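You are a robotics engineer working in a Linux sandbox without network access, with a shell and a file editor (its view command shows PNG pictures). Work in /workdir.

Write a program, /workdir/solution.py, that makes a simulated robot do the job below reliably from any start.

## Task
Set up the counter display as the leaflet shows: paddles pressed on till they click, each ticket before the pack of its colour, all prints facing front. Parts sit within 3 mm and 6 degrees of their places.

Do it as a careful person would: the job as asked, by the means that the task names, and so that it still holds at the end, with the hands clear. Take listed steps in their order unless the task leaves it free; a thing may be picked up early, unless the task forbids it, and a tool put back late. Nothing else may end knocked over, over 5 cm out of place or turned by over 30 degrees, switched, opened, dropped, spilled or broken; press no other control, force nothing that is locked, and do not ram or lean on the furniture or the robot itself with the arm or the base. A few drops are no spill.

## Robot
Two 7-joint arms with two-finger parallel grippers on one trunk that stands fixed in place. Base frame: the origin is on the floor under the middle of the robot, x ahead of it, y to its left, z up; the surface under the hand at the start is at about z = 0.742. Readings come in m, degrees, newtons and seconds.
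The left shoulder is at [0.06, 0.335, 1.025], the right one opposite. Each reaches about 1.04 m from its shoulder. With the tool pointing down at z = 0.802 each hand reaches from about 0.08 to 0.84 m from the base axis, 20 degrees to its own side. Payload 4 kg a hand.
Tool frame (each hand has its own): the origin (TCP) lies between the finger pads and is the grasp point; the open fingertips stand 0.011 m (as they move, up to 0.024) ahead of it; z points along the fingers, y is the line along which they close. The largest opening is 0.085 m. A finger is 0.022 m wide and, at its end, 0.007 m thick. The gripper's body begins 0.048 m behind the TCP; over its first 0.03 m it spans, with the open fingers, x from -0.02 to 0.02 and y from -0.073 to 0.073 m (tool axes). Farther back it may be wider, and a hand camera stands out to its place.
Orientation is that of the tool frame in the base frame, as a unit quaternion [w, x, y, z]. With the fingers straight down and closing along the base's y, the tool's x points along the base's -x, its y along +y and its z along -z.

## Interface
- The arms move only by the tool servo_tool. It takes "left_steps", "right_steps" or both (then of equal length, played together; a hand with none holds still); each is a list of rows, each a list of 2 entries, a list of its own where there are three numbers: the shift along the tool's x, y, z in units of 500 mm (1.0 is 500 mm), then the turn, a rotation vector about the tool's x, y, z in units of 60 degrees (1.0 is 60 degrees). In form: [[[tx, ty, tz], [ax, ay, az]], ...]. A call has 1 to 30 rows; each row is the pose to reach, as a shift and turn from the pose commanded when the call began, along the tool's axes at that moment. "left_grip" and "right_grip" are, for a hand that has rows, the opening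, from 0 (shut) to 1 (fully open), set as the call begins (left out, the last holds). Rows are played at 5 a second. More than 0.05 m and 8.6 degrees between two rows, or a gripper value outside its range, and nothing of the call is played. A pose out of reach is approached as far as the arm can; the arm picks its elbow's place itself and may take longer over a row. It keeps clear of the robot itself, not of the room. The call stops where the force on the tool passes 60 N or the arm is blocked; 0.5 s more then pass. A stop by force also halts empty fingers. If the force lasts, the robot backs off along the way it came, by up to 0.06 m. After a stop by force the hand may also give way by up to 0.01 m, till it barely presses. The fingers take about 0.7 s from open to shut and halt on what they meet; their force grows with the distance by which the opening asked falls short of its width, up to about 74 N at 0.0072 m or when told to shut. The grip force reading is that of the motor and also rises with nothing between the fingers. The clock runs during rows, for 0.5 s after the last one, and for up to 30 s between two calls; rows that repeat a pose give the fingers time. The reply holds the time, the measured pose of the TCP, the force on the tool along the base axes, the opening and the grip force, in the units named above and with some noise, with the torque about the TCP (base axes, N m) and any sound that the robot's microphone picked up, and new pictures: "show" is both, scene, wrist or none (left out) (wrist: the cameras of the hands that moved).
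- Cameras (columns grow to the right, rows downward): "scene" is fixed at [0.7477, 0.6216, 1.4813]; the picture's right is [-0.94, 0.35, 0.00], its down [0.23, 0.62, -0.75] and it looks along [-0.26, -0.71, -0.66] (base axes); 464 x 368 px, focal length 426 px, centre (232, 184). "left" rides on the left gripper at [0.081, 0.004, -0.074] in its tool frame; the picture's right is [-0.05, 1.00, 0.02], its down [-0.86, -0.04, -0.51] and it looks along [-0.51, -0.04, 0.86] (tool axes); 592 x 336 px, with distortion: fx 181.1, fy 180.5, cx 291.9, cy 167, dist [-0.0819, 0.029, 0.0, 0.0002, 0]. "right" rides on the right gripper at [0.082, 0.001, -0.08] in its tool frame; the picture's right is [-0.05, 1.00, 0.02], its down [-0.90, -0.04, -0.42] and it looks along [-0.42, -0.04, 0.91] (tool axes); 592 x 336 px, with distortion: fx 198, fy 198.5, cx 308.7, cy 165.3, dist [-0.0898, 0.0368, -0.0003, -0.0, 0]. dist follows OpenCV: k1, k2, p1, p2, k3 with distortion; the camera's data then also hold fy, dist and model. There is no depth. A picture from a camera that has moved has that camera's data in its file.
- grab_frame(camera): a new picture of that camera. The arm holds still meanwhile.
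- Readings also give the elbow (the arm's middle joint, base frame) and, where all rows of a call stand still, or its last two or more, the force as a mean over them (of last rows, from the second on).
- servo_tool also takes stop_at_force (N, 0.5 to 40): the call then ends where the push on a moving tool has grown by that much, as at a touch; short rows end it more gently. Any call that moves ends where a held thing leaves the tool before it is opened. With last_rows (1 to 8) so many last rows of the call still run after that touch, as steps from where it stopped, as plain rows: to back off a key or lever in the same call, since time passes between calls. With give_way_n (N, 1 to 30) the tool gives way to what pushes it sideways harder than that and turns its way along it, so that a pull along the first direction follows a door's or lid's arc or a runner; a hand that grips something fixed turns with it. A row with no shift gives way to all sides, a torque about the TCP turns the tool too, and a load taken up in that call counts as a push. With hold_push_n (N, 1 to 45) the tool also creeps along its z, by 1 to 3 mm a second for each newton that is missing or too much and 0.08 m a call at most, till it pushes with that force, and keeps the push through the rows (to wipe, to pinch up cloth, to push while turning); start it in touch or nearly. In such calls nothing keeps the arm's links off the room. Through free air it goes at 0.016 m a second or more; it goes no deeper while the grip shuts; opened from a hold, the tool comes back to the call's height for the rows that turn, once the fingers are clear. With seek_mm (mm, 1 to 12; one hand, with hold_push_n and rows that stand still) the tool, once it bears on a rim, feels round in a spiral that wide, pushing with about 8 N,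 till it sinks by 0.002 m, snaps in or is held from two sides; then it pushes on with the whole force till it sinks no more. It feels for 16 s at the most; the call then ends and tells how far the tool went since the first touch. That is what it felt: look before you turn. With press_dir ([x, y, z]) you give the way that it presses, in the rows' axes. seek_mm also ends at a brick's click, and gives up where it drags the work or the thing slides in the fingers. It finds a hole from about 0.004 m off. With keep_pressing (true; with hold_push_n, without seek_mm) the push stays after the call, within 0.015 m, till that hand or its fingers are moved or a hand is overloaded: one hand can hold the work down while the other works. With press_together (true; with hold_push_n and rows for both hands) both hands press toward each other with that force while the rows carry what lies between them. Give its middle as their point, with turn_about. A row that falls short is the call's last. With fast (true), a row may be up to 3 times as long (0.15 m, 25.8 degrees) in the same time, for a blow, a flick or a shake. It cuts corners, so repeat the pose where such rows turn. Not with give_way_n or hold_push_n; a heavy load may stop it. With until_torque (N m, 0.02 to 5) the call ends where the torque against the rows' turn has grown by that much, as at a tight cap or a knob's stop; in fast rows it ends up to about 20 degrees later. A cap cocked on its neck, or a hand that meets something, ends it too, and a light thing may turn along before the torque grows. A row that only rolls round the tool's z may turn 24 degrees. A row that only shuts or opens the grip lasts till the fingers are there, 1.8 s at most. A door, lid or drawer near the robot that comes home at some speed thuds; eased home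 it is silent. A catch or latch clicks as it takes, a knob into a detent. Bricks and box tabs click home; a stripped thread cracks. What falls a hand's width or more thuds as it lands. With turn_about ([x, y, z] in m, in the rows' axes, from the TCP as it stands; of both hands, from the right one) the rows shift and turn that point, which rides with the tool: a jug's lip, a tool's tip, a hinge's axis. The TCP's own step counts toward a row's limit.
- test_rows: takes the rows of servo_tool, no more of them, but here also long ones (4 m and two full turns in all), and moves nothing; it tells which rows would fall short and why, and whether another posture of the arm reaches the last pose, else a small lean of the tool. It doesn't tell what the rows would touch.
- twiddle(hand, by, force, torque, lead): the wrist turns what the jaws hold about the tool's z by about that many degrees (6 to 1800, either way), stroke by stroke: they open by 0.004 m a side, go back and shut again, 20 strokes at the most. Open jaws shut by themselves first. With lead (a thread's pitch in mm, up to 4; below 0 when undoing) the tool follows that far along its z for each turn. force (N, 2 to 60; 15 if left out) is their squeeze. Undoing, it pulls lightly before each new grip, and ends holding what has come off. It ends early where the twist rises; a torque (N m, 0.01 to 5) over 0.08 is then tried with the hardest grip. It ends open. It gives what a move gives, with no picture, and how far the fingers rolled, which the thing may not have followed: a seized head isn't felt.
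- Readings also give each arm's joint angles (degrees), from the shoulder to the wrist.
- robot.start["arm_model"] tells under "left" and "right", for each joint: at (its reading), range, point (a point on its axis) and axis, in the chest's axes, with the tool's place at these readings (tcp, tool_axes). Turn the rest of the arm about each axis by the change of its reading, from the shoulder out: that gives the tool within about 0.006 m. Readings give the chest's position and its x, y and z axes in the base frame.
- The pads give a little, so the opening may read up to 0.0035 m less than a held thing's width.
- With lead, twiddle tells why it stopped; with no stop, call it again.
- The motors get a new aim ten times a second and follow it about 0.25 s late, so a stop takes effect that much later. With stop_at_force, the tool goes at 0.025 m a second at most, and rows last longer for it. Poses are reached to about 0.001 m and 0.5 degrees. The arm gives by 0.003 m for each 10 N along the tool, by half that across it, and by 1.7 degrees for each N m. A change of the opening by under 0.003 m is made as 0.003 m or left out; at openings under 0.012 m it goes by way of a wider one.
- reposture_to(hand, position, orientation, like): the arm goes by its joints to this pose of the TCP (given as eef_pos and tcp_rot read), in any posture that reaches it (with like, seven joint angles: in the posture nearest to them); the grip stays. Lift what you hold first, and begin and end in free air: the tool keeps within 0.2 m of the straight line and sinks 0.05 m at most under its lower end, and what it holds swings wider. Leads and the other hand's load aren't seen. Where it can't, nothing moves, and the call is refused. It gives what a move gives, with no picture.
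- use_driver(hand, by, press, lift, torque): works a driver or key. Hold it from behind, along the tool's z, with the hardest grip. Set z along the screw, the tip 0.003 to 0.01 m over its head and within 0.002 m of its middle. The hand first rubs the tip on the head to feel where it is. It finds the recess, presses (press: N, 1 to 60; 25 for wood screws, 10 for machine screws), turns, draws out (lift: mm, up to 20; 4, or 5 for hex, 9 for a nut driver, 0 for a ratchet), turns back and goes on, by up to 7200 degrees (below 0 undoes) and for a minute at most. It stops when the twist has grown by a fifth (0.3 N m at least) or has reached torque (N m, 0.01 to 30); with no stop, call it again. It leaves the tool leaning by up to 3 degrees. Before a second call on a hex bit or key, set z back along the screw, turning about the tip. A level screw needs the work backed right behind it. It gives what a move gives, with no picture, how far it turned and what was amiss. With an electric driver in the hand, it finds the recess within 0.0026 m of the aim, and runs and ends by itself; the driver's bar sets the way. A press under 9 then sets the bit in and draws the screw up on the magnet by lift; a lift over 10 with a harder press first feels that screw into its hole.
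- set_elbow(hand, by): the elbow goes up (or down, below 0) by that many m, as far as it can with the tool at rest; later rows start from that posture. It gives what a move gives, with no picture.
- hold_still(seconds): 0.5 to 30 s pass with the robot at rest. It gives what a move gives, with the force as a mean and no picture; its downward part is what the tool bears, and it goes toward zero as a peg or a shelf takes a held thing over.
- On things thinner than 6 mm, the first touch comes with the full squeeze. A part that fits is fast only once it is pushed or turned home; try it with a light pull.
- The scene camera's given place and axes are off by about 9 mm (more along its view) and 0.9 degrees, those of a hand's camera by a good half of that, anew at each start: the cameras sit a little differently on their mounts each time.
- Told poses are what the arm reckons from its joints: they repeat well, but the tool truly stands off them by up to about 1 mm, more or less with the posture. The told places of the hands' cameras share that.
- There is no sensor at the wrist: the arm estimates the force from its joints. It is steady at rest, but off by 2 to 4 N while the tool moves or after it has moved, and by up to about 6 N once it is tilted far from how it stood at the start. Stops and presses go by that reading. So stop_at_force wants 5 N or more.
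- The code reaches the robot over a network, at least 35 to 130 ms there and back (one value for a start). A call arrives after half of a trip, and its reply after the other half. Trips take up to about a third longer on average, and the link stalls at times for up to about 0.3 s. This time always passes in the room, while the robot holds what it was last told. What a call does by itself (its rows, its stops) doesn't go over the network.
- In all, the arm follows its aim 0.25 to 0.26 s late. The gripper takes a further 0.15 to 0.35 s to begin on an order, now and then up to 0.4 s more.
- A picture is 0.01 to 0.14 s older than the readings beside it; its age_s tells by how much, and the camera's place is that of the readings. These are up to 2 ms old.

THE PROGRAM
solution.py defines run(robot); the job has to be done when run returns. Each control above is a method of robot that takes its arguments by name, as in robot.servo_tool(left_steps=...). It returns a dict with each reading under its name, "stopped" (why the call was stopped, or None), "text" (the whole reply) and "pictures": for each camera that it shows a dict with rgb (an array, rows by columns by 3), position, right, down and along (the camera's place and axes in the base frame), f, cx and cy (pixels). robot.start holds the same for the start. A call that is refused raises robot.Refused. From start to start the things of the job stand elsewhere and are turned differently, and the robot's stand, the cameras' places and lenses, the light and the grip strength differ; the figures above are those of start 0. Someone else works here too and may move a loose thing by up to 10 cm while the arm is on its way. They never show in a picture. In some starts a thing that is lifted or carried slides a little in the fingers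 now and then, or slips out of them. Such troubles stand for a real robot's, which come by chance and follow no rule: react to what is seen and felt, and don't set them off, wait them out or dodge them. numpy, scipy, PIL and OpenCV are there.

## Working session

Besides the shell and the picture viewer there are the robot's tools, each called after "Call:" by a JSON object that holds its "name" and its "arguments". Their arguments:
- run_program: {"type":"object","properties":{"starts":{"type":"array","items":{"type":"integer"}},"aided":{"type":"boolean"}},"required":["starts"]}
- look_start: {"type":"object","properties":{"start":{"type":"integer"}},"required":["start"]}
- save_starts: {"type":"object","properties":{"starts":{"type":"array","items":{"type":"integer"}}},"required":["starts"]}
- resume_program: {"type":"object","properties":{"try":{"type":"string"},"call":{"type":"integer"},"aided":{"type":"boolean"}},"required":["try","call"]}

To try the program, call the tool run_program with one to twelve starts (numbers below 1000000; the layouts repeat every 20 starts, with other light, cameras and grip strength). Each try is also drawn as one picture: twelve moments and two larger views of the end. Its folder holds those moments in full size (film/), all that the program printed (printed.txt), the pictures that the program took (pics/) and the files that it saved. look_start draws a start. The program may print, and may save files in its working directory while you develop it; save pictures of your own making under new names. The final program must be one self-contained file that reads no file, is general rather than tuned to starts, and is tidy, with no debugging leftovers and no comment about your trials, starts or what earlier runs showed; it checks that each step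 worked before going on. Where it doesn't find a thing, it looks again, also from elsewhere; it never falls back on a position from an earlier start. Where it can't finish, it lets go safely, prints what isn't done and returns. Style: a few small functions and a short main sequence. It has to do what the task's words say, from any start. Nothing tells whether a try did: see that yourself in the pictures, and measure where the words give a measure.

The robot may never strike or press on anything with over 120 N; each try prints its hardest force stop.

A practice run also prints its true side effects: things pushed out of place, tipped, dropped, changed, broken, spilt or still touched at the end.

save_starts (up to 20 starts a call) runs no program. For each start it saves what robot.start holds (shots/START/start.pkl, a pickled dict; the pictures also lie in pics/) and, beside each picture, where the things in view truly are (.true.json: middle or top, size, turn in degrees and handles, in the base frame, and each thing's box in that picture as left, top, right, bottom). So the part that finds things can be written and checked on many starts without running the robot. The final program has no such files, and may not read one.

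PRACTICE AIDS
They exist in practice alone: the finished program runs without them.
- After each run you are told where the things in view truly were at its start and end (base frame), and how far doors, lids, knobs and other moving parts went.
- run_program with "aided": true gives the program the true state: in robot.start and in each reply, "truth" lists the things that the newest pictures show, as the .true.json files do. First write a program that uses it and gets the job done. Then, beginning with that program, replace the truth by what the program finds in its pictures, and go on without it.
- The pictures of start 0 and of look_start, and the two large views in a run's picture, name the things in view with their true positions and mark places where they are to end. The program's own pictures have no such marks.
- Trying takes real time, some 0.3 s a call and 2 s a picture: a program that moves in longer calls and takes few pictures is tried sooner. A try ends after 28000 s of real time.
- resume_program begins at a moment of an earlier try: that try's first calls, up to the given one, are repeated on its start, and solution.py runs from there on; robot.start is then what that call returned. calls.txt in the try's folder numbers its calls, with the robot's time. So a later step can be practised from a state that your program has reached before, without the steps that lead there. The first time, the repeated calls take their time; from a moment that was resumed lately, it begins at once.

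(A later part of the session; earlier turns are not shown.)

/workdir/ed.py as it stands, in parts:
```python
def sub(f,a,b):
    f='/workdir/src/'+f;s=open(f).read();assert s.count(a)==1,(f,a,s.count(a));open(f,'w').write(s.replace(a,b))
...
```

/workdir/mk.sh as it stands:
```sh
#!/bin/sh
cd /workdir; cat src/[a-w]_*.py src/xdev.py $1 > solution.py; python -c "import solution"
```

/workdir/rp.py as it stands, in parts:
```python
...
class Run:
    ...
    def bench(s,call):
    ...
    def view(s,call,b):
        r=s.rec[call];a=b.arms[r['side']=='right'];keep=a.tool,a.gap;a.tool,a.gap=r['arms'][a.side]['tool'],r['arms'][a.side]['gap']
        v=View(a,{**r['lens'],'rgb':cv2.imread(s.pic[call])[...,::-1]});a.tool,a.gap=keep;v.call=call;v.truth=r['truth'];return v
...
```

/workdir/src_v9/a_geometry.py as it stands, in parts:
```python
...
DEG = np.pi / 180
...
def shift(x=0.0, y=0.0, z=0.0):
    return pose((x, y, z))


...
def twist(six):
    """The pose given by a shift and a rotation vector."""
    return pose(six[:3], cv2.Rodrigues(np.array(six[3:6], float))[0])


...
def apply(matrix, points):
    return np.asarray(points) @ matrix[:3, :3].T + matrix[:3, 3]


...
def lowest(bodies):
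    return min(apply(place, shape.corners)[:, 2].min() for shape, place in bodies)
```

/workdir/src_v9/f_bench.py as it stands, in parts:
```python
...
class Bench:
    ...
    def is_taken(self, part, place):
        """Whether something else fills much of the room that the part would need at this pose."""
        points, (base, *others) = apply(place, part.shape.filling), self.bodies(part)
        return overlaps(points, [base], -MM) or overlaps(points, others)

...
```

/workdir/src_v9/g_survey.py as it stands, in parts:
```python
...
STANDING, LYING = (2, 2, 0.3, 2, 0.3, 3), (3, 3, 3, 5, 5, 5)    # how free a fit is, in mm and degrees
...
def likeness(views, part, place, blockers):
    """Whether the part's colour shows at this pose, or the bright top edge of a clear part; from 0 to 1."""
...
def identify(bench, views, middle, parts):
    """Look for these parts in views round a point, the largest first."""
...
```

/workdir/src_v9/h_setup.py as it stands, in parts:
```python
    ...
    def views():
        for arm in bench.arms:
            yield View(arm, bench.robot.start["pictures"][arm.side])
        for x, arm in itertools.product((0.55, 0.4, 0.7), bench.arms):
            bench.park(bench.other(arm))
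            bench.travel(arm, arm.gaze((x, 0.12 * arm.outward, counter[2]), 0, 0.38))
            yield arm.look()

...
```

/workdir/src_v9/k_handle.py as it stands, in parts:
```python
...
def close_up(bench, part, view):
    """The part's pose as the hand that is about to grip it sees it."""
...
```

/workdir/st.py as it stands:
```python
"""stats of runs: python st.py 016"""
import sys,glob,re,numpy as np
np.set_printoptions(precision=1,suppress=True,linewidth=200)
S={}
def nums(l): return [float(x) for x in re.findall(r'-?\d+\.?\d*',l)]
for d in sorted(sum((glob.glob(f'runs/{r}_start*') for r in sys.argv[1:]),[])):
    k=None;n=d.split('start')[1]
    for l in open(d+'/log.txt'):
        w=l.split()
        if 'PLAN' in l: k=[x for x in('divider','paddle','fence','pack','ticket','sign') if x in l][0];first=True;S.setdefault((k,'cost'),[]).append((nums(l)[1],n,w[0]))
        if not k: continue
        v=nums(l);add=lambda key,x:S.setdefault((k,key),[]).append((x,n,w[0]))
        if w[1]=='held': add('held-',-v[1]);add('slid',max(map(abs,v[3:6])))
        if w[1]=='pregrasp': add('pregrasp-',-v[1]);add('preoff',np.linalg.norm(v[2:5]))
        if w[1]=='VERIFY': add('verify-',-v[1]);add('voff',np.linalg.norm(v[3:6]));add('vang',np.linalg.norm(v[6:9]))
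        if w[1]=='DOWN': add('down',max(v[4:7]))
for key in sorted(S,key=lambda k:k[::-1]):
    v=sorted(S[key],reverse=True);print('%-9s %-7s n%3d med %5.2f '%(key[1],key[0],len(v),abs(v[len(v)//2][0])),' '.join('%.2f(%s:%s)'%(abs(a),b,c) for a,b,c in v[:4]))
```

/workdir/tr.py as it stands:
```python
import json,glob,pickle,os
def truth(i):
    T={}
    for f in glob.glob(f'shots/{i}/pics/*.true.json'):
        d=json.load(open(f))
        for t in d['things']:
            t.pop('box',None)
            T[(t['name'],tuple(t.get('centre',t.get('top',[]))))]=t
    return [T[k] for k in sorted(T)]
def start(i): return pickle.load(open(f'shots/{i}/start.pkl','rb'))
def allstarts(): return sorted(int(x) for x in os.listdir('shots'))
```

View /workdir/pics/m.png

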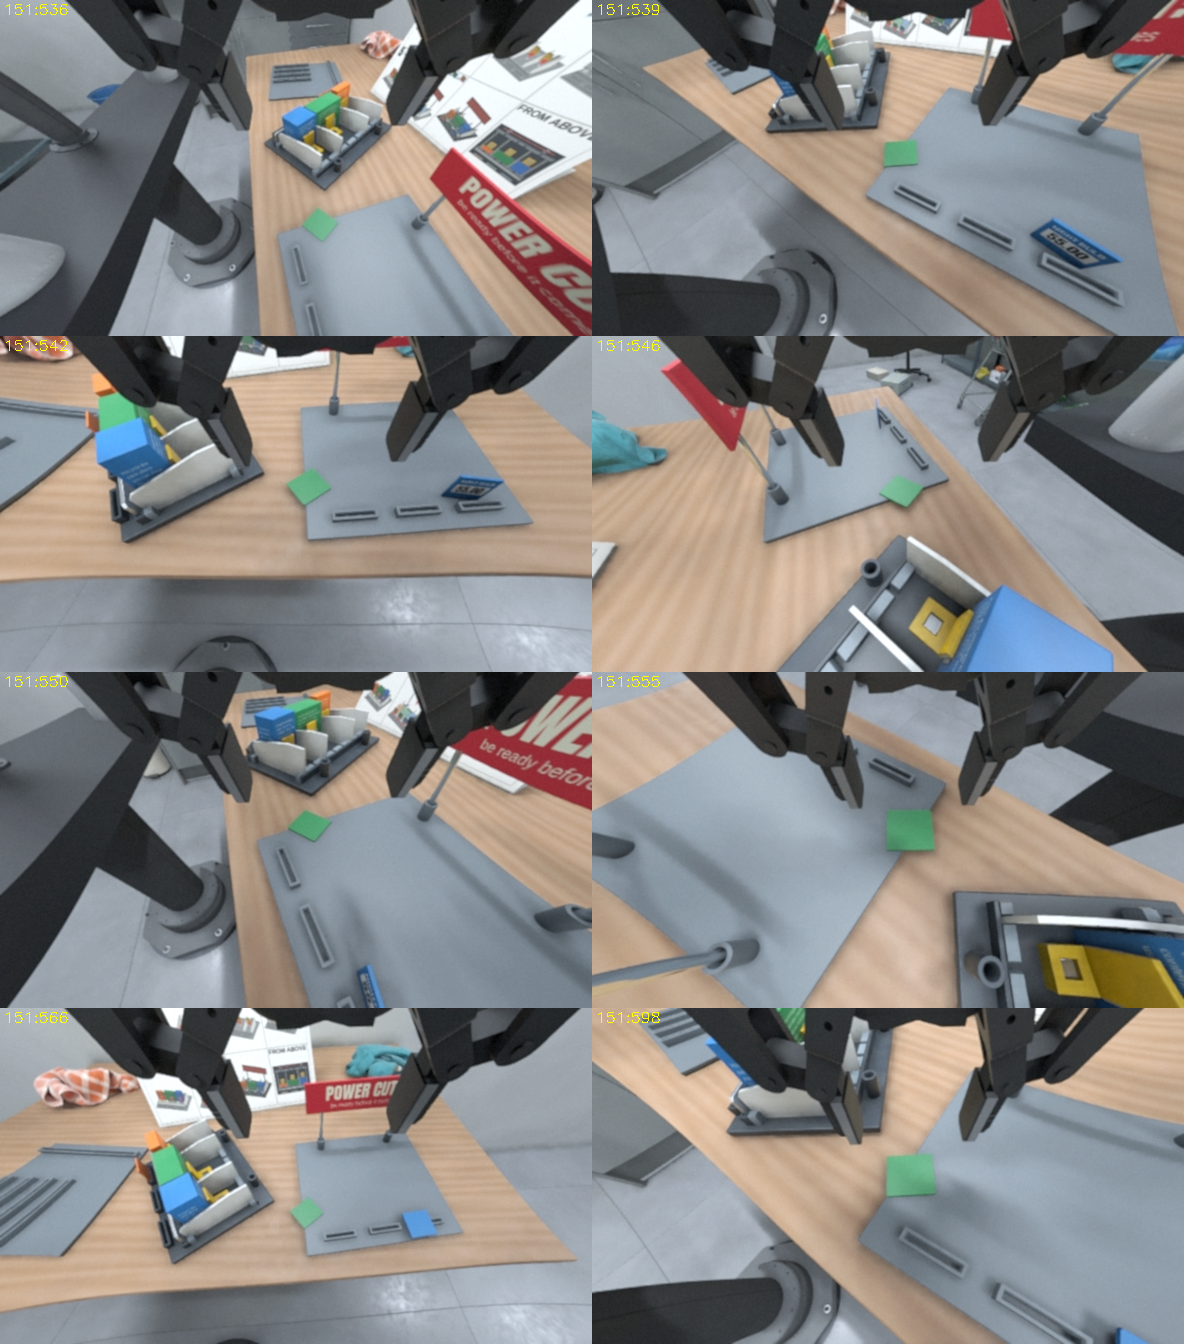

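```bash
cd /workdir && cat src/g_survey.py src/g_tumbled.py
```

```text
# ---------------------------------------------------------------- finding the parts

STANDING, LYING = (2, 2, 0.3, 2, 0.3, 3), (3, 3, 3, 5, 5, 5)    # how free a fit is, in mm and degrees
MOST_SEARCHES = 30


def resting(shape, rotation):
    """The pose of the shape turned so, centred on the origin and resting on z = 0."""
    return shift(*-apply(rotation, shape.middle)[:2], -apply(rotation, shape.corners)[:, 2].min()) @ rotation


def likeness(views, part, place, blockers):
    """Whether the part's colour shows at this pose, or the bright top edge of a clear part; from 0 to 1."""
    def shades(points):
        return np.concatenate([view.shades(points, part.kind.colour, blockers) for view in views])

    if part.kind.colour in HUES:
        like = shades(apply(place, part.shape.filling)) / 0.35
    else:
        points, outward = top_outline(part.shape, place)
        outward = np.pad(outward, ((0, 0), (0, 1))) * MM
        like = np.clip((shades(points - 1.9 * outward) - shades(points + 3 * outward)) / 0.1, 0, 1) / 0.8
    return min(1, np.nansum(like) / (np.isfinite(like).sum() + 3))


def stands_out(bench, views, part, place):
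    """How well the part's silhouette at this pose matches a patch of its colour that no like part accounts for."""
    alike = [(other.shape, other.place) for other in bench.parts
             if other is not part and other.place is not None and other.kind.colour == part.kind.colour]
    steps, both, either = np.linspace(-0.55, 0.55, 25) * norm(part.shape.size), 0, 40
    for view in views:
        points = apply(place, part.shape.middle) + box(steps, steps, [0]) @ view.camera[:3, :3].T
        beyond = 3 * points - 2 * view.eye
        inside = hidden([(part.shape, place)], view.eye, beyond)
        shades = view.shades(points, part.kind.colour, blockers_of(bench, part, place))
        shades[hidden(alike, view.eye, beyond)] = np.nan
        both, either = both + np.nansum(shades * inside), either + np.nansum(np.maximum(shades, 0.7 * inside))
    return both / either


def print_evidence(views, part, place, blockers):
    """How much better the part's prints at this pose explain the views than plain faces do."""
    low, high = part.shape.solids[0][[0, -1]]
    x, z = (shares.ravel() for shares in np.meshgrid(np.linspace(0.05, 0.95, 19), np.linspace(0.05, 0.95, 19)))
    total, most = 0, 1e-6
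    for side in (-1, 1) if part.kind.prints else ():
        points = apply(place, low + (high - low) * np.c_[x, np.full_like(x, side > 0), z])
        printed = sum(level * (face == side) * (abs(x - 0.5) < width / 2) * (bottom < z) * (z < top)
                      for face, width, bottom, top, level in part.kind.prints)
        most = max(most, printed @ printed)
        for view in views:
            facing = unit(view.eye - points.mean(0)) @ place[:3, 1] * side
            colours = view.values(view.rgb, points, blockers) / view.arm.grey
            if facing > 0.2 and np.isfinite(colours).mean() > 0.2:
                pale = colours.min(1) / (colours.max(1) + 1e-6)
                plain = min(np.nanpercentile(pale, 20), 0.6)
                seen = np.clip((pale - plain) / (0.9 - plain), 0, 1)
                total += (facing - 0.2) * np.nansum(printed * (2 * seen - printed))
    return total / most


def face_up(bench, part, place, views):
    """Record the part at this pose, turned round or over if its prints say so."""
    may_be_upset = part.has_tumbled and part.kind is not SIGN
    poses = [place @ turned for turned in part.shape.turns if may_be_upset or turned[2, 2] > 0.9]
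    evidence = np.array([print_evidence(views, part, turned, bench.bodies(part)) for turned in poses])
    best = evidence.argmax() if evidence.max() > evidence[0] + (0.25 if part.front_known or part.seat else 0) else 0
    bench.note(part, poses[best])
    part.front_known = not part.kind.prints or (evidence > evidence[best] - 0.2).sum() == 1
    if part.kind.prints: log('   prints', evidence * 100)  # DEV


def standing_candidates(bench, part, views, middle, radius):
    """Poses at which the views may show such a part as it is supplied, the likeliest first."""
    shape, reach = part.shape, radius + norm(part.shape.size) / 2
    layers = Layers(views, part.kind.colour, middle - reach, middle + reach, 1.5 * MM)
    yaws = np.arange(0, 360 if part.kind in (DIVIDER, PADDLE) else 180, min(10, 0.3 / norm(shape.size[:2])))
    rolls = (0, 90, -90) if part.kind is PADDLE else (0,)
    scored = [entry for roll in rolls for floor in bench.floors
              for entry in scan(layers, shape, resting(shape, turn("y", roll)), floor, yaws, 1)]
    return distinct([entry for entry in scored if entry[0] > 0.35], 50)


def blockers_of(bench, part, place):
    return bench.bodies(part) + [(part.holder, place)] * part.stands_on_edge(place)


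def confirm(bench, part, views, place, spread=STANDING):
    """The fitted pose of a resting part near this one, and how well the views bear it out."""
    blockers = blockers_of(bench, part, place)
    place, support = refine(views, part.shape, place, spread, (4, 3, 2, 1.5), blockers)
    return place, 0 if bench.is_taken(part, place) else support * likeness(views, part, place, blockers)


def best_fit(bench, part, views, places, spread, odds=itertools.repeat(1)):
    """The best fit to any of these poses, each with its odds: (pose, score)."""
    fits = [(None, 0, 0)]
    for place, chance in zip(places, odds):
        place, score = confirm(bench, part, views, place, spread)
        if score > 0 and lowest([(part.shape, place)]) > bench.table - 0.005:
            score *= agreement(views, part, place, blockers_of(bench, part, place))
            patch = stands_out(bench, views, part, place) if part.kind.colour in HUES else 0.4
            fits.append((place, np.sqrt(2 * score * max(0, patch)), chance))
    return max(fits, key=lambda entry: entry[1] * entry[2])[:2]


def find_standing(bench, part, views, places):
    """The part at one of the likeliest of these poses that are still free; in doubt, on a board."""
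    free = (place for place in places if not bench.is_taken(part, place))
    places = [shift(z=floor - lowest([(part.shape, place)])) @ place
              for place in itertools.islice(free, 2) for floor in (*bench.floors, bench.base[2, 3])]
    return best_fit(bench, part, views, places, STANDING, itertools.cycle((1, 0.88, 0.88)))


def find_lying(bench, part, views, places):
    """The part near one of these poses, whichever way up fits best; in doubt, upright."""
    place, score = best_fit(bench, part, views, places, LYING)
    places = [place @ turned for turned in part.shape.turns if score]
    return best_fit(bench, part, views, places, LYING, [1 + 0.05 * place[2, 2] for place in places])


def identify(bench, views, middle, parts):
    """Look for these parts in views round a point, the largest first."""
    standing = {}
    for part in sorted(parts, key=lambda part: -norm(part.shape.size)):
        if part.kind not in standing:
            standing[part.kind] = standing_candidates(bench, part, views, middle, 0.22)
        place, score = find_standing(bench, part, views, standing[part.kind])
        log('   standing', part.kind.name, '%.2f' % score, place is not None and where(part, place))  # DEV
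        has_moved = part.last_seen is not None
        if has_moved or score < 0.75:
            places = tumbled_candidates(bench, part, views, middle) + ([place] if score else [])
            lying = find_lying(bench, part, views, places)
            log('   lying', part.kind.name, '%.2f' % lying[1], lying[1] and where(part, lying[0]))  # DEV
            if lying[1] > 1.15 * score:
                place, score = lying
        part.searches += 1
        if score > max(0.38, 0.5 - 0.015 * part.searches):
            part.has_tumbled, part.front_known = has_moved and not part.stands_on_edge(place), False
            face_up(bench, part, place, views)
            log('   found', part.kind.name, '%.2f sure %s' % (score, part.front_known), where(part))  # DEV


def look_round(bench, arm, middle):
    """Views of a region from five sides."""
    bench.park(bench.other(arm))
    bench.open_hand(arm)
    views = []
    for yaw in range(0, 281, 70):
        tool = arm.gaze(middle, yaw * arm.outward, 0.31, 15)
        if bench.can_reach(arm, tool):
            bench.travel(arm, tool)
            views.append(arm.look())
    return views


def inspect(bench, part):
    """Look at a part's faces from low down until it is clear which is its front."""
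    middle = apply(part.place, part.shape.middle)
    arm, views = bench.nearest_arm(middle), []
    bench.park(bench.other(arm))
    bench.open_hand(arm)
    for yaw in heading(part.place) + np.array([90, -90, 55, -55, 125, -125]):
        tool = arm.raised(arm.gaze(middle, yaw, 0.24, 15, 0.1), bench.base[2, 3] + CROSSING_HEIGHT)
        if not part.front_known and bench.can_reach(arm, tool):
            bench.travel(arm, tool)
            views.append(arm.look())
            face_up(bench, part, part.place, views)


def survey(bench, point):
    """Look round a point: check what should be there, and seek what is missing."""
    middle, half_seen = np.r_[point[:2], bench.table + 0.03], {}
    views = look_round(bench, bench.nearest_arm(middle), middle)
    if not views:
        return
    if norm(middle - bench.base[:3, 3]) < 0.3:
        follow_base(bench, views, bench.bodies()[1:])
    for part in bench.parts:
        if part.place is not None and norm(part.last_seen - middle) < 0.2 and not (part.seat and part.seat.has_clicked):
            place, score = confirm(bench, part, views, part.place)
            log('   confirm', part.kind.name, bool(part.seat), '%.2f' % score, where(part, place))  # DEV
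            if part.seat and score > 0.2:
                place = half_seen[part] = part.place
            bench.note(part, place if score > (0.7 if part is bench.concern else 0.35) else None)
    identify(bench, views, middle, [part for part in bench.parts if part.place is None])
    for part, place in half_seen.items():
        if part.place is None:
            bench.note(part, place)


def search(bench, part):
    """Look for a lost part all over the counter, first near where it was last seen."""
    start = bench.board(part.side) if part.last_seen is None else part.last_seen
    points = [bench.board(side) + (ahead, 0, 0) for side in (-1.2, -0.4, 0.4, 1.2) for ahead in (-0.12, 0.08)]
    for point in [start] + sorted(points, key=lambda point: norm(point - start)):
        if part.searches < MOST_SEARCHES:
            survey(bench, point)
        if part.place is not None:
            return
    raise Trouble(f"the {part.kind.name} was not found")


# ---------------------------------------------------------------- finding parts that have fallen

DIRECTIONS = 16


class Sketch:
    """The straight edges of a view beside which a colour shows, for rating very many poses quickly."""

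    def __init__(self, view, colour):
        lens = view.lens
        matrix = np.array([[lens["f"], 0, lens["cx"]], [0, lens.get("fy", lens["f"]), lens["cy"]], [0, 0, 1]])
        image = cv2.undistort(np.dstack([view.rgb, view.colour_map(colour)]), matrix, np.array(lens["dist"], float))
        self.eye, self.projection, self.shade = view.eye, matrix @ inv(view.camera)[:3], image[..., 3]
        finder = cv2.createLineSegmentDetector(cv2.LSD_REFINE_STD, 1.0)
        found = [finder.detect(np.uint8(image[..., channel]))[0] for channel in (0, 2)]
        lines = np.vstack([lines for lines in found if lines is not None] + [np.zeros((0, 1, 4))]).reshape(-1, 2, 2)
        beside = lookup(cv2.dilate(self.shade, np.ones((5, 5)))[None], 0, lines.mean(1)) > 0.5
        self.lines = lines[beside & (norm(lines[:, 1] - lines[:, 0], axis=1) > 5)]
        blank = np.ones((DIRECTIONS, *self.shade.shape), np.uint8)
        for (a, b), side in itertools.product(self.lines, (-1, 0, 1)):
            cv2.line(blank[(direction(b - a) + side) % DIRECTIONS], np.int32(a + 0.5), np.int32(b + 0.5), 0)
        distances = np.array([cv2.distanceTransform(layer, cv2.DIST_L2, 3) for layer in blank])
        self.nearness = 1 / (1 + distances.clip(0, 99) ** 2 / 5)

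    def pixels(self, points):
        projected = apply(self.projection, points)
        return projected[..., :2] / np.maximum(projected[..., 2:], 0.01)

    def follows(self, ends):
        """How well lines in the room follow the sketch's, and their lengths in pixels."""
        a, b = np.moveaxis(self.pixels(ends), -2, 0)
        layer = direction(b - a)
        return sum(lookup(self.nearness, layer, a + (b - a) * k / 8) for k in (1, 3, 5, 7)) / 4, norm(b - a, axis=-1)

    def rates(self, shape, places):
        """How well the shape matches the sketch at each of a stack of poses."""
        def placed(points):
            return np.tensordot(places[:, :3, :3], points, (2, 1)).transpose(0, 2, 1) + places[:, None, :3, 3]

        ends, faces = shape.long_edges
        eyes = np.einsum("nij,ni->nj", places[:, :3, :3], self.eye - places[:, :3, 3])
        shows = (np.tensordot(eyes, faces, (1, 2)) > (faces * ends[:, :1]).sum(2)).any(2)
        good, length = self.follows(placed(ends.reshape(-1, 3)).reshape(len(places), -1, 2, 3))
        weight = shows * np.sqrt(length)
        coloured = lookup(self.shade[None], 0, self.pixels(placed(shape.filling[:12]))) > 0.4
        return (good * weight).sum(1) / (weight.sum(1) + 1) * (0.5 + coloured.mean(1))


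def direction(steps):
    return np.int32(np.arctan2(steps[..., 1], steps[..., 0]) / np.pi * DIRECTIONS + DIRECTIONS) % DIRECTIONS


def lookup(layers, layer, pixels):
    column, row = (np.clip(pixels[..., k] + 0.5, 0, layers.shape[2 - k] - 1).astype(int) for k in (0, 1))
    return layers[layer, row, column]


def lines_in_room(sketches, middle, table, shortest):
    """The sketches' lines, each raised to the heights at which the other sketches bear it out best."""
    heights = np.array(list(itertools.product(table + np.arange(0, 0.17, 0.004), repeat=2)))[..., None]
    found = []
    for sketch in sketches:
        for line in sketch.lines:
            rays = np.c_[line, (1, 1)] @ inv(sketch.projection[:, :3]).T
            ends = sketch.eye + rays * (heights - sketch.eye[2]) / np.minimum(rays[:, 2:], -1e-3)
            length = norm(ends[:, 1] - ends[:, 0], axis=1)
            ends = ends[(length > shortest) & (norm(ends.mean(1) - middle, axis=1) < 0.28)]
            if len(ends) and length[0] > 0.6 * shortest:
                score = sum(other.follows(ends)[0] for other in sketches if other is not sketch) + np.zeros(len(ends))
                found.append((score.max() * length[0] ** 0.2, ends[score.argmax()]))
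    return [ends for _, ends in sorted(found, key=first, reverse=True)]


def along(ends):
    """A pose at a line's first end whose x runs along it."""
    x = unit(ends[1] - ends[0])
    y = unit(np.cross(x, (0.36, 0.48, 0.8)))
    return pose(ends[0], np.column_stack([x, y, np.cross(x, y)]))


def tumbled_candidates(bench, part, views, middle):
    """Poses, turned any way, at which the views may show such a part, the likeliest first."""
    shape, bodies, sketches = part.shape, bench.bodies(part), [Sketch(view, part.kind.colour) for view in views]
    lines = lines_in_room(sketches, middle, bench.table, 0.22 * shape.size.max())
    lines = [ends for ends in lines if not overlaps(np.linspace(*ends, 8), bodies, 2.5 * MM, 0.7)][:60]
    rolls = np.array([turn("x", roll) for roll in range(0, 360, 12)])
    edges = [(norm(ends[1] - ends[0]), rolls @ inv(along(ends[::way])))
             for ends in shape.long_edges[0] for way in (1, -1)]
    scored = []
    for ends in lines:
        places = np.concatenate([along(ends[::way]) @ rolled for way in (1, -1) for length, rolled in edges
                                 if length > min(0.8 * norm(ends[1] - ends[0]), 0.9 * shape.size.max())])
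        places = places[(places[:, 2, :3] @ shape.corners.T).min(1) + places[:, 2, 3] > bench.table - 0.007]
        if len(places):
            scores = sum(sketch.rates(shape, places) for sketch in sketches)
            scored += [(scores[k], places[k] @ shift(*shape.middle)) for k in np.argsort(-scores)[:12]]
    polished = [polish(sketches, shape, place @ shift(*-shape.middle)) for place in distinct(scored, 60)]
    return distinct([entry for entry in polished if not overlaps(apply(entry[1], shape.filling), bodies)], 12, 0.004, 8)


def polish(sketches, shape, place):
    """The best-rated pose that a shrinking random search finds near this one: (score, pose)."""
    chance, radii = np.random.default_rng(0), np.sqrt(shape.size @ shape.size - shape.size ** 2) / 2
    for size in (4, 3, 2, 1.5, 1):
        steps = chance.normal(0, size * MM, (100, 6)) * (np.arange(100) > 0)[:, None]
        moves = np.tile(np.eye(4), (100, 1, 1))
        moves[:, :3, :3] = Rotation.from_rotvec(steps[:, 3:] / radii).as_matrix()
        moves[:, :3, 3] = steps[:, :3] + shape.middle
        places = place @ moves @ shift(*-shape.middle)
        scores = sum(sketch.rates(shape, places) for sketch in sketches)
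        place = places[scores.argmax()]
    return scores.max(), place
```

```bash
cd /workdir && cat > t28.py <<'E'
import glob,pickle,numpy as np
for d in sorted(glob.glob('runs/01[2-9]*')+glob.glob('runs/02*')):
    recs=[]
    try:
        with open(d+'/views.pkl','rb') as f:
            while True:
                try: recs.append(pickle.load(f))
                except EOFError: break
    except FileNotFoundError: continue
    last={}
    for r in recs:
        for i,(name,place,seat,ls) in enumerate(r['parts']):
            if place is None or abs(place[2,1])<0.7 or 'pack' in name or name=='paddle': continue
            t=np.degrees(np.arccos(min(1,abs(place[2,1]))))
            if last.get(i)!=round(t,1):
                last[i]=round(t,1);print(d[5:],r['call'],name,'%.1f'%t,end=' | ')
    if last: print()
E
python t28.py; grep -l "did not get hold" runs/01[2-9]*/printed.txt runs/02*/printed.txt; cat src/f_bench.py | sed -n 1,110p
```

```text
016_start109 484 orange ticket 11.5 | 
017_start114 660 blue ticket 19.0 | 
019_start134 656 sign 26.9 | 019_start134 701 sign 17.2 | 
020_start139 556 blue ticket 1.3 | 
020_start154 227 divider 0.3 | 020_start154 683 blue ticket 24.7 | 
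023_start140 573 blue ticket 13.3 | 
023_start146 446 fence 20.5 | 
023_start151 539 green ticket 3.5 | 023_start151 581 green ticket 3.9 | 023_start151 581 blue ticket 2.1 | 023_start151 626 green ticket 3.7 | 023_start151 669 green ticket 3.5 | 023_start151 714 green ticket 3.6 | 023_start151 714 blue ticket 2.2 | 
023_start152 587 blue ticket 0.6 | 
runs/015_start13/printed.txt
runs/015_start4/printed.txt
runs/015_start9/printed.txt
runs/017_start127/printed.txt
runs/018_start129/printed.txt
runs/020_start159/printed.txt
runs/023_start151/printed.txt


# ---------------------------------------------------------------- the counter, and moving over it

USUAL_SCALE = 0.96 * MM
CROSSING_HEIGHT, CARRYING_HEIGHT = 0.105, 0.064


@dataclass(eq=False)
class Seat:
    kind: Kind
    goal: np.ndarray            # in the base's frame
    has_clicked: bool = False

    @property
    def goals(self):
        return [self.goal, self.goal @ turn("z", 180)] if self.kind is FENCE else [self.goal]


@dataclass(eq=False)
class Part:
    kind: Kind
    shape: Shape
    side: int                   # on which side of the base it is supplied
    place: np.ndarray = None    # None while it is held or lost
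    last_seen: np.ndarray = None
    front_known: bool = False
    has_tumbled: bool = False
    seat: Seat = None
    searches: int = 0
    tried: tuple = ()           # grasps that have not brought it to its seat

    def stands_on_edge(self, place):
        return bool(self.shape.size[1] < 0.01 and place[2, 2] > 0.9)

    @cached_property
    def holder(self):
        """A slot of the kind that may hide a plate's foot."""
        return Shape([box(span(0, self.shape.size[0] / MM + 6), (-5, 5), (-1, 10))], MM, 50 * MM)


class Bench:
    """The robot, and what is known about the counter."""

    def __init__(self, robot):
        self.robot, self.arms = robot, [Arm(robot, "left"), Arm(robot, "right")]
        self.scale, self.base_shape = USUAL_SCALE, Shape(base_solids(), USUAL_SCALE)
        self.base, self.leaflet, self.parts, self.seats = None, None, [], []
        self.concern = None     # the part being worked on
        self.shoves = []        # the points toward which parts have been pushed

    @property
    def table(self):
        return self.base[2, 3] - DECK_HEIGHT * self.scale

    @property
    def floors(self):
        """The heights at which loose parts may stand."""
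        return self.table + BOARD_HEIGHT * self.scale, self.table

    def other(self, arm):
        return self.arms[arm is self.arms[0]]

    def nearest_arm(self, point):
        return min(self.arms, key=lambda arm: norm(arm.shoulder - point))

    def move_base(self, place):
        for part in self.parts:
            if part.seat:
                part.place = place @ inv(self.base) @ part.place
        self.base = place

    def open_seats(self):
        """The seats that are empty, or whose paddle has yet to click, in the leaflet's order."""
        filled = [part.seat for part in self.parts]
        return [seat for seat in self.seats if seat not in filled or seat.kind is PADDLE and not seat.has_clicked]

    def note(self, part, place):
        """Record where a part is, and in which seat if any."""
        part.place, part.seat = place, None
        if place is not None:
            part.last_seen, middle = apply(place, part.shape.middle), shift(*part.shape.middle)
            for seat in self.seats:
                for goal in seat.goals if seat.kind is part.kind else ():
                    distance, angle = apart(place @ middle, self.base @ goal @ middle)
                    if distance < (0.0028 if part.kind.is_soft else 0.005) and angle < 6:
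                        part.seat = seat

    def board(self, side):
        """Roughly the middle of the board on this side."""
        return self.base[:3, 3] + (0, 0.31 * side, 0.02)

    def bodies(self, without=None):
        """Everything known to stand on the counter, as (shape, pose)."""
        things = [(self.base_shape, self.base), (LEAFLET, self.leaflet)]
        things += [(part.shape, part.place) for part in self.parts if part is not without]
        return [thing for thing in things if thing[1] is not None]

    def is_taken(self, part, place):
        """Whether something else fills much of the room that the part would need at this pose."""
        points, (base, *others) = apply(place, part.shape.filling), self.bodies(part)
        return overlaps(points, [base], -MM) or overlaps(points, others)

    def elbow_room(self, arm, tool):
        """How well the arm at this pose keeps clear of the other arm."""
        other, elbow = self.other(arm), arm.posture(tool)[2]
        links = arm.links(arm.elbow if elbow is None else elbow, tool)
        gaps = norm(links[:, None] - other.links(other.elbow, other.tool), axis=2)
        return min(gaps.min() - 0.11, clearance(arm.bodies(tool), other.bodies(other.tool), 0.03))
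```

```bash
cd /workdir && cat src/a_geometry.py | sed -n 1,75p && cat mkres.py && cat ed.py
```

```text
"""Sets up the counter display: dividers, paddles, fence, packs, tickets and header sign.

Models of the kit are fitted to the edges in the hand cameras' pictures. One hand puts each part in its seat
while the other hand's camera watches. The job itself is in the last section.
"""
import heapq
import itertools
from collections import Counter, namedtuple
from dataclasses import dataclass, replace
from functools import cached_property, lru_cache, partial
from operator import itemgetter

import cv2
import numpy as np
from numpy.linalg import inv, norm
from scipy.optimize import least_squares
from scipy.spatial import ConvexHull
from scipy.spatial.transform import Rotation

MM = 0.001
DEG = np.pi / 180
first = itemgetter(0)


# ---------------------------------------------------------------- poses (4 x 4 matrices)

def pose(position=(0, 0, 0), rotation=None):
    matrix = np.eye(4)
    matrix[:3, 3] = position
    if rotation is not None:
        matrix[:3, :3] = rotation
    return matrix


def shift(x=0.0, y=0.0, z=0.0):
    return pose((x, y, z))


def turn(axis, degrees):
    return twist(np.eye(6)[3 + "xyz".index(axis)] * degrees * DEG)


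def twist(six):
    """The pose given by a shift and a rotation vector."""
    return pose(six[:3], cv2.Rodrigues(np.array(six[3:6], float))[0])


def rotvec(matrix):
    return Rotation.from_matrix(matrix[:3, :3]).as_rotvec()


def apply(matrix, points):
    return np.asarray(points) @ matrix[:3, :3].T + matrix[:3, 3]


def heading(matrix):
    return np.arctan2(matrix[1, 0], matrix[0, 0]) / DEG


def apart(a, b):
    """Distance (m) and angle (degrees) between two poses."""
    return norm(a[:3, 3] - b[:3, 3]), norm(rotvec(inv(a) @ b)) / DEG


def unit(vectors):
    return vectors / (norm(vectors, axis=-1, keepdims=True) + 1e-12)


DOWN = turn("y", 180)
QUARTER_TURNS = [pose(rotation=rotation) for rotation in
                 sorted(Rotation.create_group("O").as_matrix().round(), key=np.trace, reverse=True)]


# ---------------------------------------------------------------- shapes

"""python mkres.py RUN_startN call -> /tmp/res.py : dev prefix that restores the bench for resume_program (state of the first picture after the call)"""
from rp import *
import base64,zlib
R=Run(sys.argv[1]);c=min(k for k in R.rec if k>int(sys.argv[2]));r={k:v for k,v in R.rec[c].items() if k not in('truth','lens')}
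st=pickle.load(open('/workdir/shots/0/start.pkl','rb'));r['start']={k:st[k] for k in('arm_model','chest position')}
open('/tmp/res.py','w').write('''
import base64,zlib
REC=pickle.loads(zlib.decompress(base64.b64decode(%r)))
def get_ready(b):
    r=REC;b.base,b.scale,b.leaflet=r['base'],r['scale'],r['leaflet'];order=('orange','green','blue');b.base_shape=Shape(base_solids(order),b.scale)
    b.seats=seats(order,b.scale);kinds={x.kind.name:x.kind for x in b.seats};shapes={k:Shape(k.solids,b.scale) for k in kinds.values()}
    for name,place,seat,last in r['parts']:
        k=kinds[name];p=Part(k,shapes[k],-1 if k.prints else 1);b.note(p,place);p.last_seen=last;p.front_known=True;p.searches=1;b.parts.append(p)
        if p.seat and k is PADDLE: p.seat.has_clicked=True
        if place is None: b.concern=p
    for a in b.arms: a.__dict__.update({k:r['arms'][a.side][k] for k in('mount','mount_error','grey')})
    for a in b.arms:
        if r['arms'][a.side]['part'] is not None and not DEV.get('once'):
            DEV['once']=1;p=a.part=b.parts[r['arms'][a.side]['part']];a.held=r['arms'][a.side]['held'];w=p.shape.size[1];g=b.open_seats()[0].goal
            try: put(b,p,Grasp(0,inv(a.held),w,None,None,a,(w+.02,)),g);check(b,a,p,g);b.concern=None
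            except Trouble as t: log('TROUBLE',t)
_run=run
def run(robot):
    s=Spy(robot);s.start={**REC['start'],**robot.start,**robot.hold_still(seconds=.5)};s.start['pictures']={k:robot.grab_frame(camera=k)['pictures'][k] for k in('left','right')}
    class W:
        start=s.start;Refused=robot.Refused
        def __getattr__(w,n): return getattr(robot,n)
    _run(W())
'''%base64.b64encode(zlib.compress(pickle.dumps(r))))
def sub(f,a,b):
    f='/workdir/src/'+f;s=open(f).read();assert s.count(a)==1,(f,a,s.count(a));open(f,'w').write(s.replace(a,b))
def cut(f,a,b,new):
    f='/workdir/src/'+f;s=open(f).read();i=s.index(a);j=s.index(b,i+1) if b else len(s);open(f,'w').write(s[:i]+new+s[j:])
```

```bash
cd /workdir && python - <<'E'
from ed import *
sub('g_survey.py','''def confirm(bench, part, views, place, spread=STANDING):''','''def settled(bench, part, place):
    """The pose as it is, or if the part lies nearly flat on a face: quite flat, and on a floor that is close by."""
    up, middle = place[:3, 1] * np.sign(place[2, 1]), apply(place, part.shape.middle)
    if np.hypot(*up[:2]) > min(6 * DEG, 0.005 / part.shape.size.max()) or up[2] < 0.5:
        return place
    place = twist(np.r_[middle, np.cross(up, (0, 0, 1))]) @ shift(*-middle) @ place
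    rise = min((floor - lowest([(part.shape, place)]) for floor in bench.floors), key=abs)
    return shift(z=rise if abs(rise) < 0.003 else 0) @ place


def confirm(bench, part, views, place, spread=STANDING):''')
sub('g_survey.py','''    return place, 0 if bench.is_taken(part, place) else support * likeness(views, part, place, blockers)
''','''    place = settled(bench, part, place)
    return place, 0 if bench.is_taken(part, place) else support * likeness(views, part, place, blockers)
''')
sub('g_survey.py','''place[:3, 1] * np.sign(place[2, 1]), apply(place, part.shape.middle)
    if np.hypot(*up[:2]) > min(6 * DEG, 0.005 / part.shape.size.max()) or up[2] < 0.5:''','''place[:3, 1] * np.copysign(1, place[2, 1]), apply(place, part.shape.middle)
    if norm(up[:2]) * part.shape.size.max() > 0.0045:''')
E
./mk.sh; cat > t29.py <<'E'
from rp import *
R=Run('023_start151');b=R.bench(536);vs=[R.view(c,b) for c in (524,527,530,533,536)]
p=[p for p in b.parts if p.kind.name=='green ticket'][0]
print(np.multiply(b.floors,1000),b.scale)
identify(b,vs,np.r_[p.last_seen[:2],b.table+.03],[p])
print(p.place.round(4),lowest([(p.shape,p.place)]))
pl=close_up(b,p,R.view(555,b));print(pl.round(4),apply(pl,p.shape.middle))
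E
OMP_NUM_THREADS=1 python t29.py; grep -n "^51[5-9]\|^52[01]" runs/023_start151/calls.txt | cut -c1-150
```

```text
[746.02 738.61] 0.0009268645412043503
515:515 992.4 s servo_tool
516:516 994.3 s servo_tool
517:517 996.4 s hold_still
518:518 998.0 s servo_tool
519:519 998.9 s servo_tool
520:520 1000.5 s servo_tool
521:521 1005.1 s servo_toolTraceback (most recent call last):
  File "/workdir/t29.py", line 5, in <module>
    identify(b,vs,np.r_[p.last_seen[:2],b.table+.03],[p])
    ~~~~~~~~^^^^^^^^^^^^^^^^^^^^^^^^^^^^^^^^^^^^^^^^^^^^^
  File "<string>", line 1057, in identify
NameError: name 'where' is not defined
```

```bash
cd /workdir && head -20 dev.py | cut -c1-220; grep -n "def where" -A4 src/x*.py | cut -c1-200; grep -n "where" t2[0-7].py | head -5 | cut -c1-200
```

```text
import glob,pickle,types,sys,time
exec(''.join(open(f).read() for f in sorted(glob.glob('/workdir/src/[a-w]_*.py'))))
np.set_printoptions(precision=2,suppress=True,linewidth=170)
class FA:
    def __init__(s,side): s.side=side;s.mount_error=np.eye(4)
def loadv(run,names,arms):
    out=[]
    for n in names:
        r=pickle.load(open(f'/workdir/runs/{run}/{n}.pkl','rb'));side,p=list(r['pictures'].items())[0]
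        a=arms.setdefault(side,FA(side))
        a.tool=pose(r[side+'_eef_pos'],Rotation.from_quat(r[side+'_tcp_rot'],scalar_first=True).as_matrix());a.gap=r[side+'_finger_gap']
        v=View(a,p);v.name=n;v.reply=r;out.append(v)
    return out
def overlay(view,items,z=3,crop=True,size=None,pad=12):
    """items: (shape, relative)"""
    px=[view.pixels(apply(rel,sh.points[view.edges(sh,rel,[])])) for sh,rel in items]
    al=np.vstack(px) if px else np.zeros((0,2));im=(255*(np.asarray(view.lens['rgb'])[...,::-1]/255)**.75).astype('u1')
    lo=np.array([0,0]);hi=np.array(im.shape[1::-1])
    if crop and len(al): lo=np.maximum(al.min(0)-pad,0).astype(int);hi=np.minimum(al.max(0)+pad,hi).astype(int)
    if size: z=min(size[0]/(hi-lo)[0],size[1]/(hi-lo)[1])
8:def where(part,place=None):
9-    place=part.place if place is None else place;c=apply(place,part.shape.middle)
10-    T=[t for t in DEV['truth'] if part.kind.name.split()[-1] in t['name'] and 'board' not in t['name'] and 'centre' in t]
11-    if not T: return 'at %s %.0f'%(c*1000,heading(place))
12-    t=min(T,key=lambda t:norm(c-t['centre']))
t20.py:4:LOG=[];dev.where=lambda *a:'';dev.log=lambda *a:LOG.append(a);n=0;S={}
t21.py:4:dev.where=lambda *a:'';dev.log=lambda *a:None
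t22.py:9:        dev.look_round=lambda *a:V;dev.where=lambda p,P=None:str((apply(p.place if P is None else P,p.shape.middle)*1000).round().astype(int));LOG.clear();survey(b,mid)
t23.py:4:dev.where=lambda *a:'';dev.log=lambda *a:None
t24.py:4:dev.where=lambda *a:'';dev.log=lambda *a:None
```

```bash
cd /workdir && sed -i '1a import dev;dev.where=lambda *a:"";dev.log=print' t29.py && OMP_NUM_THREADS=1 python t29.py && python mkres.py 023_start151 517 && ./mk.sh /tmp/res.py
```

```text
[746.02 738.61] 0.0009268645412043503
   standing green ticket 0.00 False
   lying green ticket 1.10 
   prints [   0.      0.      0.   -313.33    0.   -312.53 -309.32 -310.19]
   found green ticket 1.10 sure False 
[[ 0.62  0.   -0.78  0.52]
 [-0.78 -0.   -0.62 -0.33]
 [-0.    1.   -0.    0.75]
 [ 0.    0.    0.    1.  ]] 0.7460243418021829
pregrasp 0.80 [-1.02 -0.   -0.12] [-0.   -0.01  0.  ] 
[[ 0.62  0.   -0.78  0.51]
 [-0.78  0.   -0.62 -0.33]
 [ 0.    1.    0.    0.75]
 [ 0.    0.    0.    1.  ]] [ 0.5  -0.34  0.75]
```

Call:
{"name": "resume_program", "arguments": {"try": "023_start151", "call": 517}}

```text
start 151: the program ran to its end; ended at 1533 s after 302 calls; force stops 0; side effects: none; picture: runs/024_start151/film.png
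truly, at the start (base frame, m): divider middle [0.53, 0.285, 0.772], turned 84.0 degrees; divider middle [0.527, 0.253, 0.772], turned 82.0 degrees; divider middle [0.523, 0.195, 0.772], turned 84.0 degrees; divider middle [0.519, 0.156, 0.772], turned 84.0 degrees; cell pack middle [0.57, -0.478, 0.784], turned -35.0 degrees; orange ticket middle [0.479, -0.379, 0.766], turned 99.0 degrees; tea light pack middle [0.557, -0.38, 0.782], turned -62.0 degrees; green ticket middle [0.465, -0.468, 0.766], turned 96.0 degrees; night bulb pack middle [0.544, -0.538, 0.785], turned 116.0 degrees; blue ticket middle [0.486, -0.524, 0.766], turned -97.0 degrees; front fence middle [0.659, 0.16, 0.763], turned 84.0 degrees; header sign middle [0.656, -0.448, 0.821], turned -84.0 degrees; paddle middle [0.481, 0.103, 0.769], turned -167.0 degrees; paddle middle [0.526, 0.091, 0.769], turned 84.0 degrees; paddle middle [0.567, 0.093, 0.76], turned -29.0 degrees; divider board middle [0.567, 0.17, 0.747], turned -96.0 degrees
truly, at the end (base frame, m): divider middle [0.658, -0.075, 0.776], turned -145.0 degrees; divider middle [0.61, -0.109, 0.776], turned -145.0 degrees; divider middle [0.537, -0.159, 0.776], turned -145.0 degrees; divider middle [0.489, -0.193, 0.776], turned -145.0 degrees; cell pack middle [0.612, -0.059, 0.788], turned -145.0 degrees; orange ticket middle [0.583, -0.018, 0.77], turned -145.0 degrees; tea light pack middle [0.557, -0.109, 0.786], turned -146.0 degrees; green ticket middle [0.522, -0.061, 0.77], turned -145.0 degrees; night bulb pack middle [0.499, -0.155, 0.789], turned -145.0 degrees; blue ticket middle [0.462, -0.103, 0.77], turned -145.0 degrees; front fence middle [0.536, -0.08, 0.766], turned -145.0 degrees; header sign middle [0.617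, -0.197, 0.825], turned -145.0 degrees; paddle middle [0.52, -0.186, 0.773], turned -145.0 degrees; paddle middle [0.576, -0.138, 0.773], turned -145.0 degrees; paddle middle [0.626, -0.08, 0.773], turned -145.0 degrees; goods board middle [0.561, -0.457, 0.755], turned -84.0 degrees
Setback: the green ticket is not in the hand
Setback: the blue ticket is not in the hand
The display is set up.
```

```bash
cd /workdir && ./mk.sh && cp -r src src_v10 && python st.py 023 2>&1 | tail -25 | cut -c1-200; grep -h "TROUBLE\|SHOVE\|SLIP\|PLAN fence" runs/023_start146/log.txt | cut -c1-170; grep -h "TROUBLE\|SHOVE\|SLIP\|PLAN blue t\|found blue t" runs/023_start152/log.txt | cut -c1-170; ls pics | head -40 | tr '\n' ' '; grep -n "leaflet" runs/023_start151/log.txt
```

```text
preoff    ticket  n 43 med  0.42  2.10(151:686) 1.85(151:731) 1.81(140:594) 1.57(155:474)
slid      divider n148 med  0.60  5.80(157:165) 3.40(144:136) 3.20(148:198) 3.00(146:237)
slid      fence   n 36 med  0.50  6.80(157:433) 2.70(141:414) 2.20(140:358) 1.90(140:355)
slid      pack    n108 med  0.50  2.40(155:395) 1.90(144:447) 1.80(156:473) 1.70(155:402)
slid      paddle  n130 med  0.50  8.70(157:367) 3.50(140:231) 2.10(155:247) 1.80(151:334)
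slid      sign    n 33 med  0.50  1.70(156:611) 1.10(146:707) 1.00(157:674) 1.00(148:718)
slid      ticket  n121 med  1.00  4.70(152:642) 4.20(140:625) 3.60(151:497) 3.50(152:494)
vang      divider n 48 med  0.46  1.92(152:114) 1.84(144:147) 1.71(146:150) 1.55(144:179)
vang      fence   n 12 med  0.70  3.51(144:397) 3.01(140:366) 2.51(141:422) 1.40(143:395)
vang      pack    n 36 med  0.62  1.73(142:454) 1.58(157:479) 1.50(146:520) 1.41(157:541)
vang      paddle  n 36 med  0.61  1.34(140:282) 1.30(155:299) 1.12(140:242) 1.11(151:342)
vang      sign    n 11 med  0.22  2.00(148:729) 1.14(141:658) 0.71(140:692) 0.44(152:753)
vang      ticket  n 34 med  0.71  2.06(157:611) 1.91(157:571) 1.75(152:653) 1.53(152:505)
verify-   divider n 48 med  0.83  0.67(152:176) 0.74(140:209) 0.75(142:175) 0.76(151:142)
verify-   fence   n 12 med  0.91  0.80(157:444) 0.81(152:367) 0.82(140:366) 0.87(141:422)
verify-   pack    n 36 med  0.86  0.70(157:511) 0.74(157:479) 0.79(151:417) 0.79(148:498)
verify-   paddle  n 36 med  0.81  0.72(157:399) 0.72(151:277) 0.75(152:324) 0.75(146:349)
verify-   sign    n 11 med  0.80  0.58(148:729) 0.65(141:658) 0.72(142:648) 0.79(144:631)
verify-   ticket  n 34 med  0.78  0.56(152:505) 0.62(140:636) 0.68(148:696) 0.71(141:625)
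voff      divider n 48 med  1.14  3.22(140:147) 2.55(140:178) 2.28(151:142) 2.24(152:114)
voff      fence   n 12 med  0.64  2.31(144:397) 2.29(140:366) 1.57(141:422) 1.27(143:395)
voff      pack    n 36 med  0.97  2.36(157:479) 2.05(151:417) 1.81(144:458) 1.75(146:556)
voff      paddle  n 36 med  1.44  2.05(148:426) 2.01(157:240) 2.00(152:240) 1.85(151:235)
voff      sign    n 11 med  1.30  4.08(148:729) 2.98(141:658) 1.84(142:648) 1.51(157:678)
voff      ticket  n 34 med  1.09  2.88(151:501) 2.44(155:499) 2.44(144:561) 2.41(146:684)
194 SLIP divider gap 0.0
194 TROUBLE the divider is not in the hand
402 ==== PLAN fence 1.6 | l ('y', (0, 0, 18), 0, 180) [-0. 0. 46.3] [23.8 23.8]
414 SLIP fence gap 0.0
414 TROUBLE the fence is not in the hand
433 SHOVE -68.8 48 [576.2 354.8 765.4] [41.7 -4.9 0. ]
439 TROUBLE there is no room to grasp the fence
458 ==== PLAN fence 1.6 | l ('y', (0, 0, 18), 0, 0) [-0. 0. 46.3] [23.8 23.8]
85 found blue ticket 0.75 sure True at [505. -258. 768.2] 91
545 ==== PLAN blue ticket 4.3 | r ('y', (0, 0, 35), 0, 0) [-0. 0. 56.2] [23.1 9.1]
562 SLIP blue ticket gap 0.0
562 TROUBLE the blue ticket is not in the hand
584 found blue ticket 1.23 sure False at [535.4 -496.9 740.6] 5
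603 ==== PLAN blue ticket 11.0 | r ('x', (0, 0, 16), 90, 0) [0. 20.7 15.3] [63.9] | l ('y', (0, 0, 35), 0, 0) [-0. 0. 56.2] [9.1]
653 TROUBLE the blue ticket does not sit in its place
696 ==== PLAN blue ticket -8.8 | l ('y', (0, 0, 35), 0, 180) [-0. 0. 59.2] [12.1 12.1]
706 SLIP blue ticket gap 0.0
706 TROUBLE the blue ticket is not in the hand
724 found blue ticket 0.80 sure True at [488.7 -2.1 771.8] -95
m.png m1.png s0.png 73:82 leaflet 0.93 {'orange': 105, 'green': 316, 'blue': 251}
```

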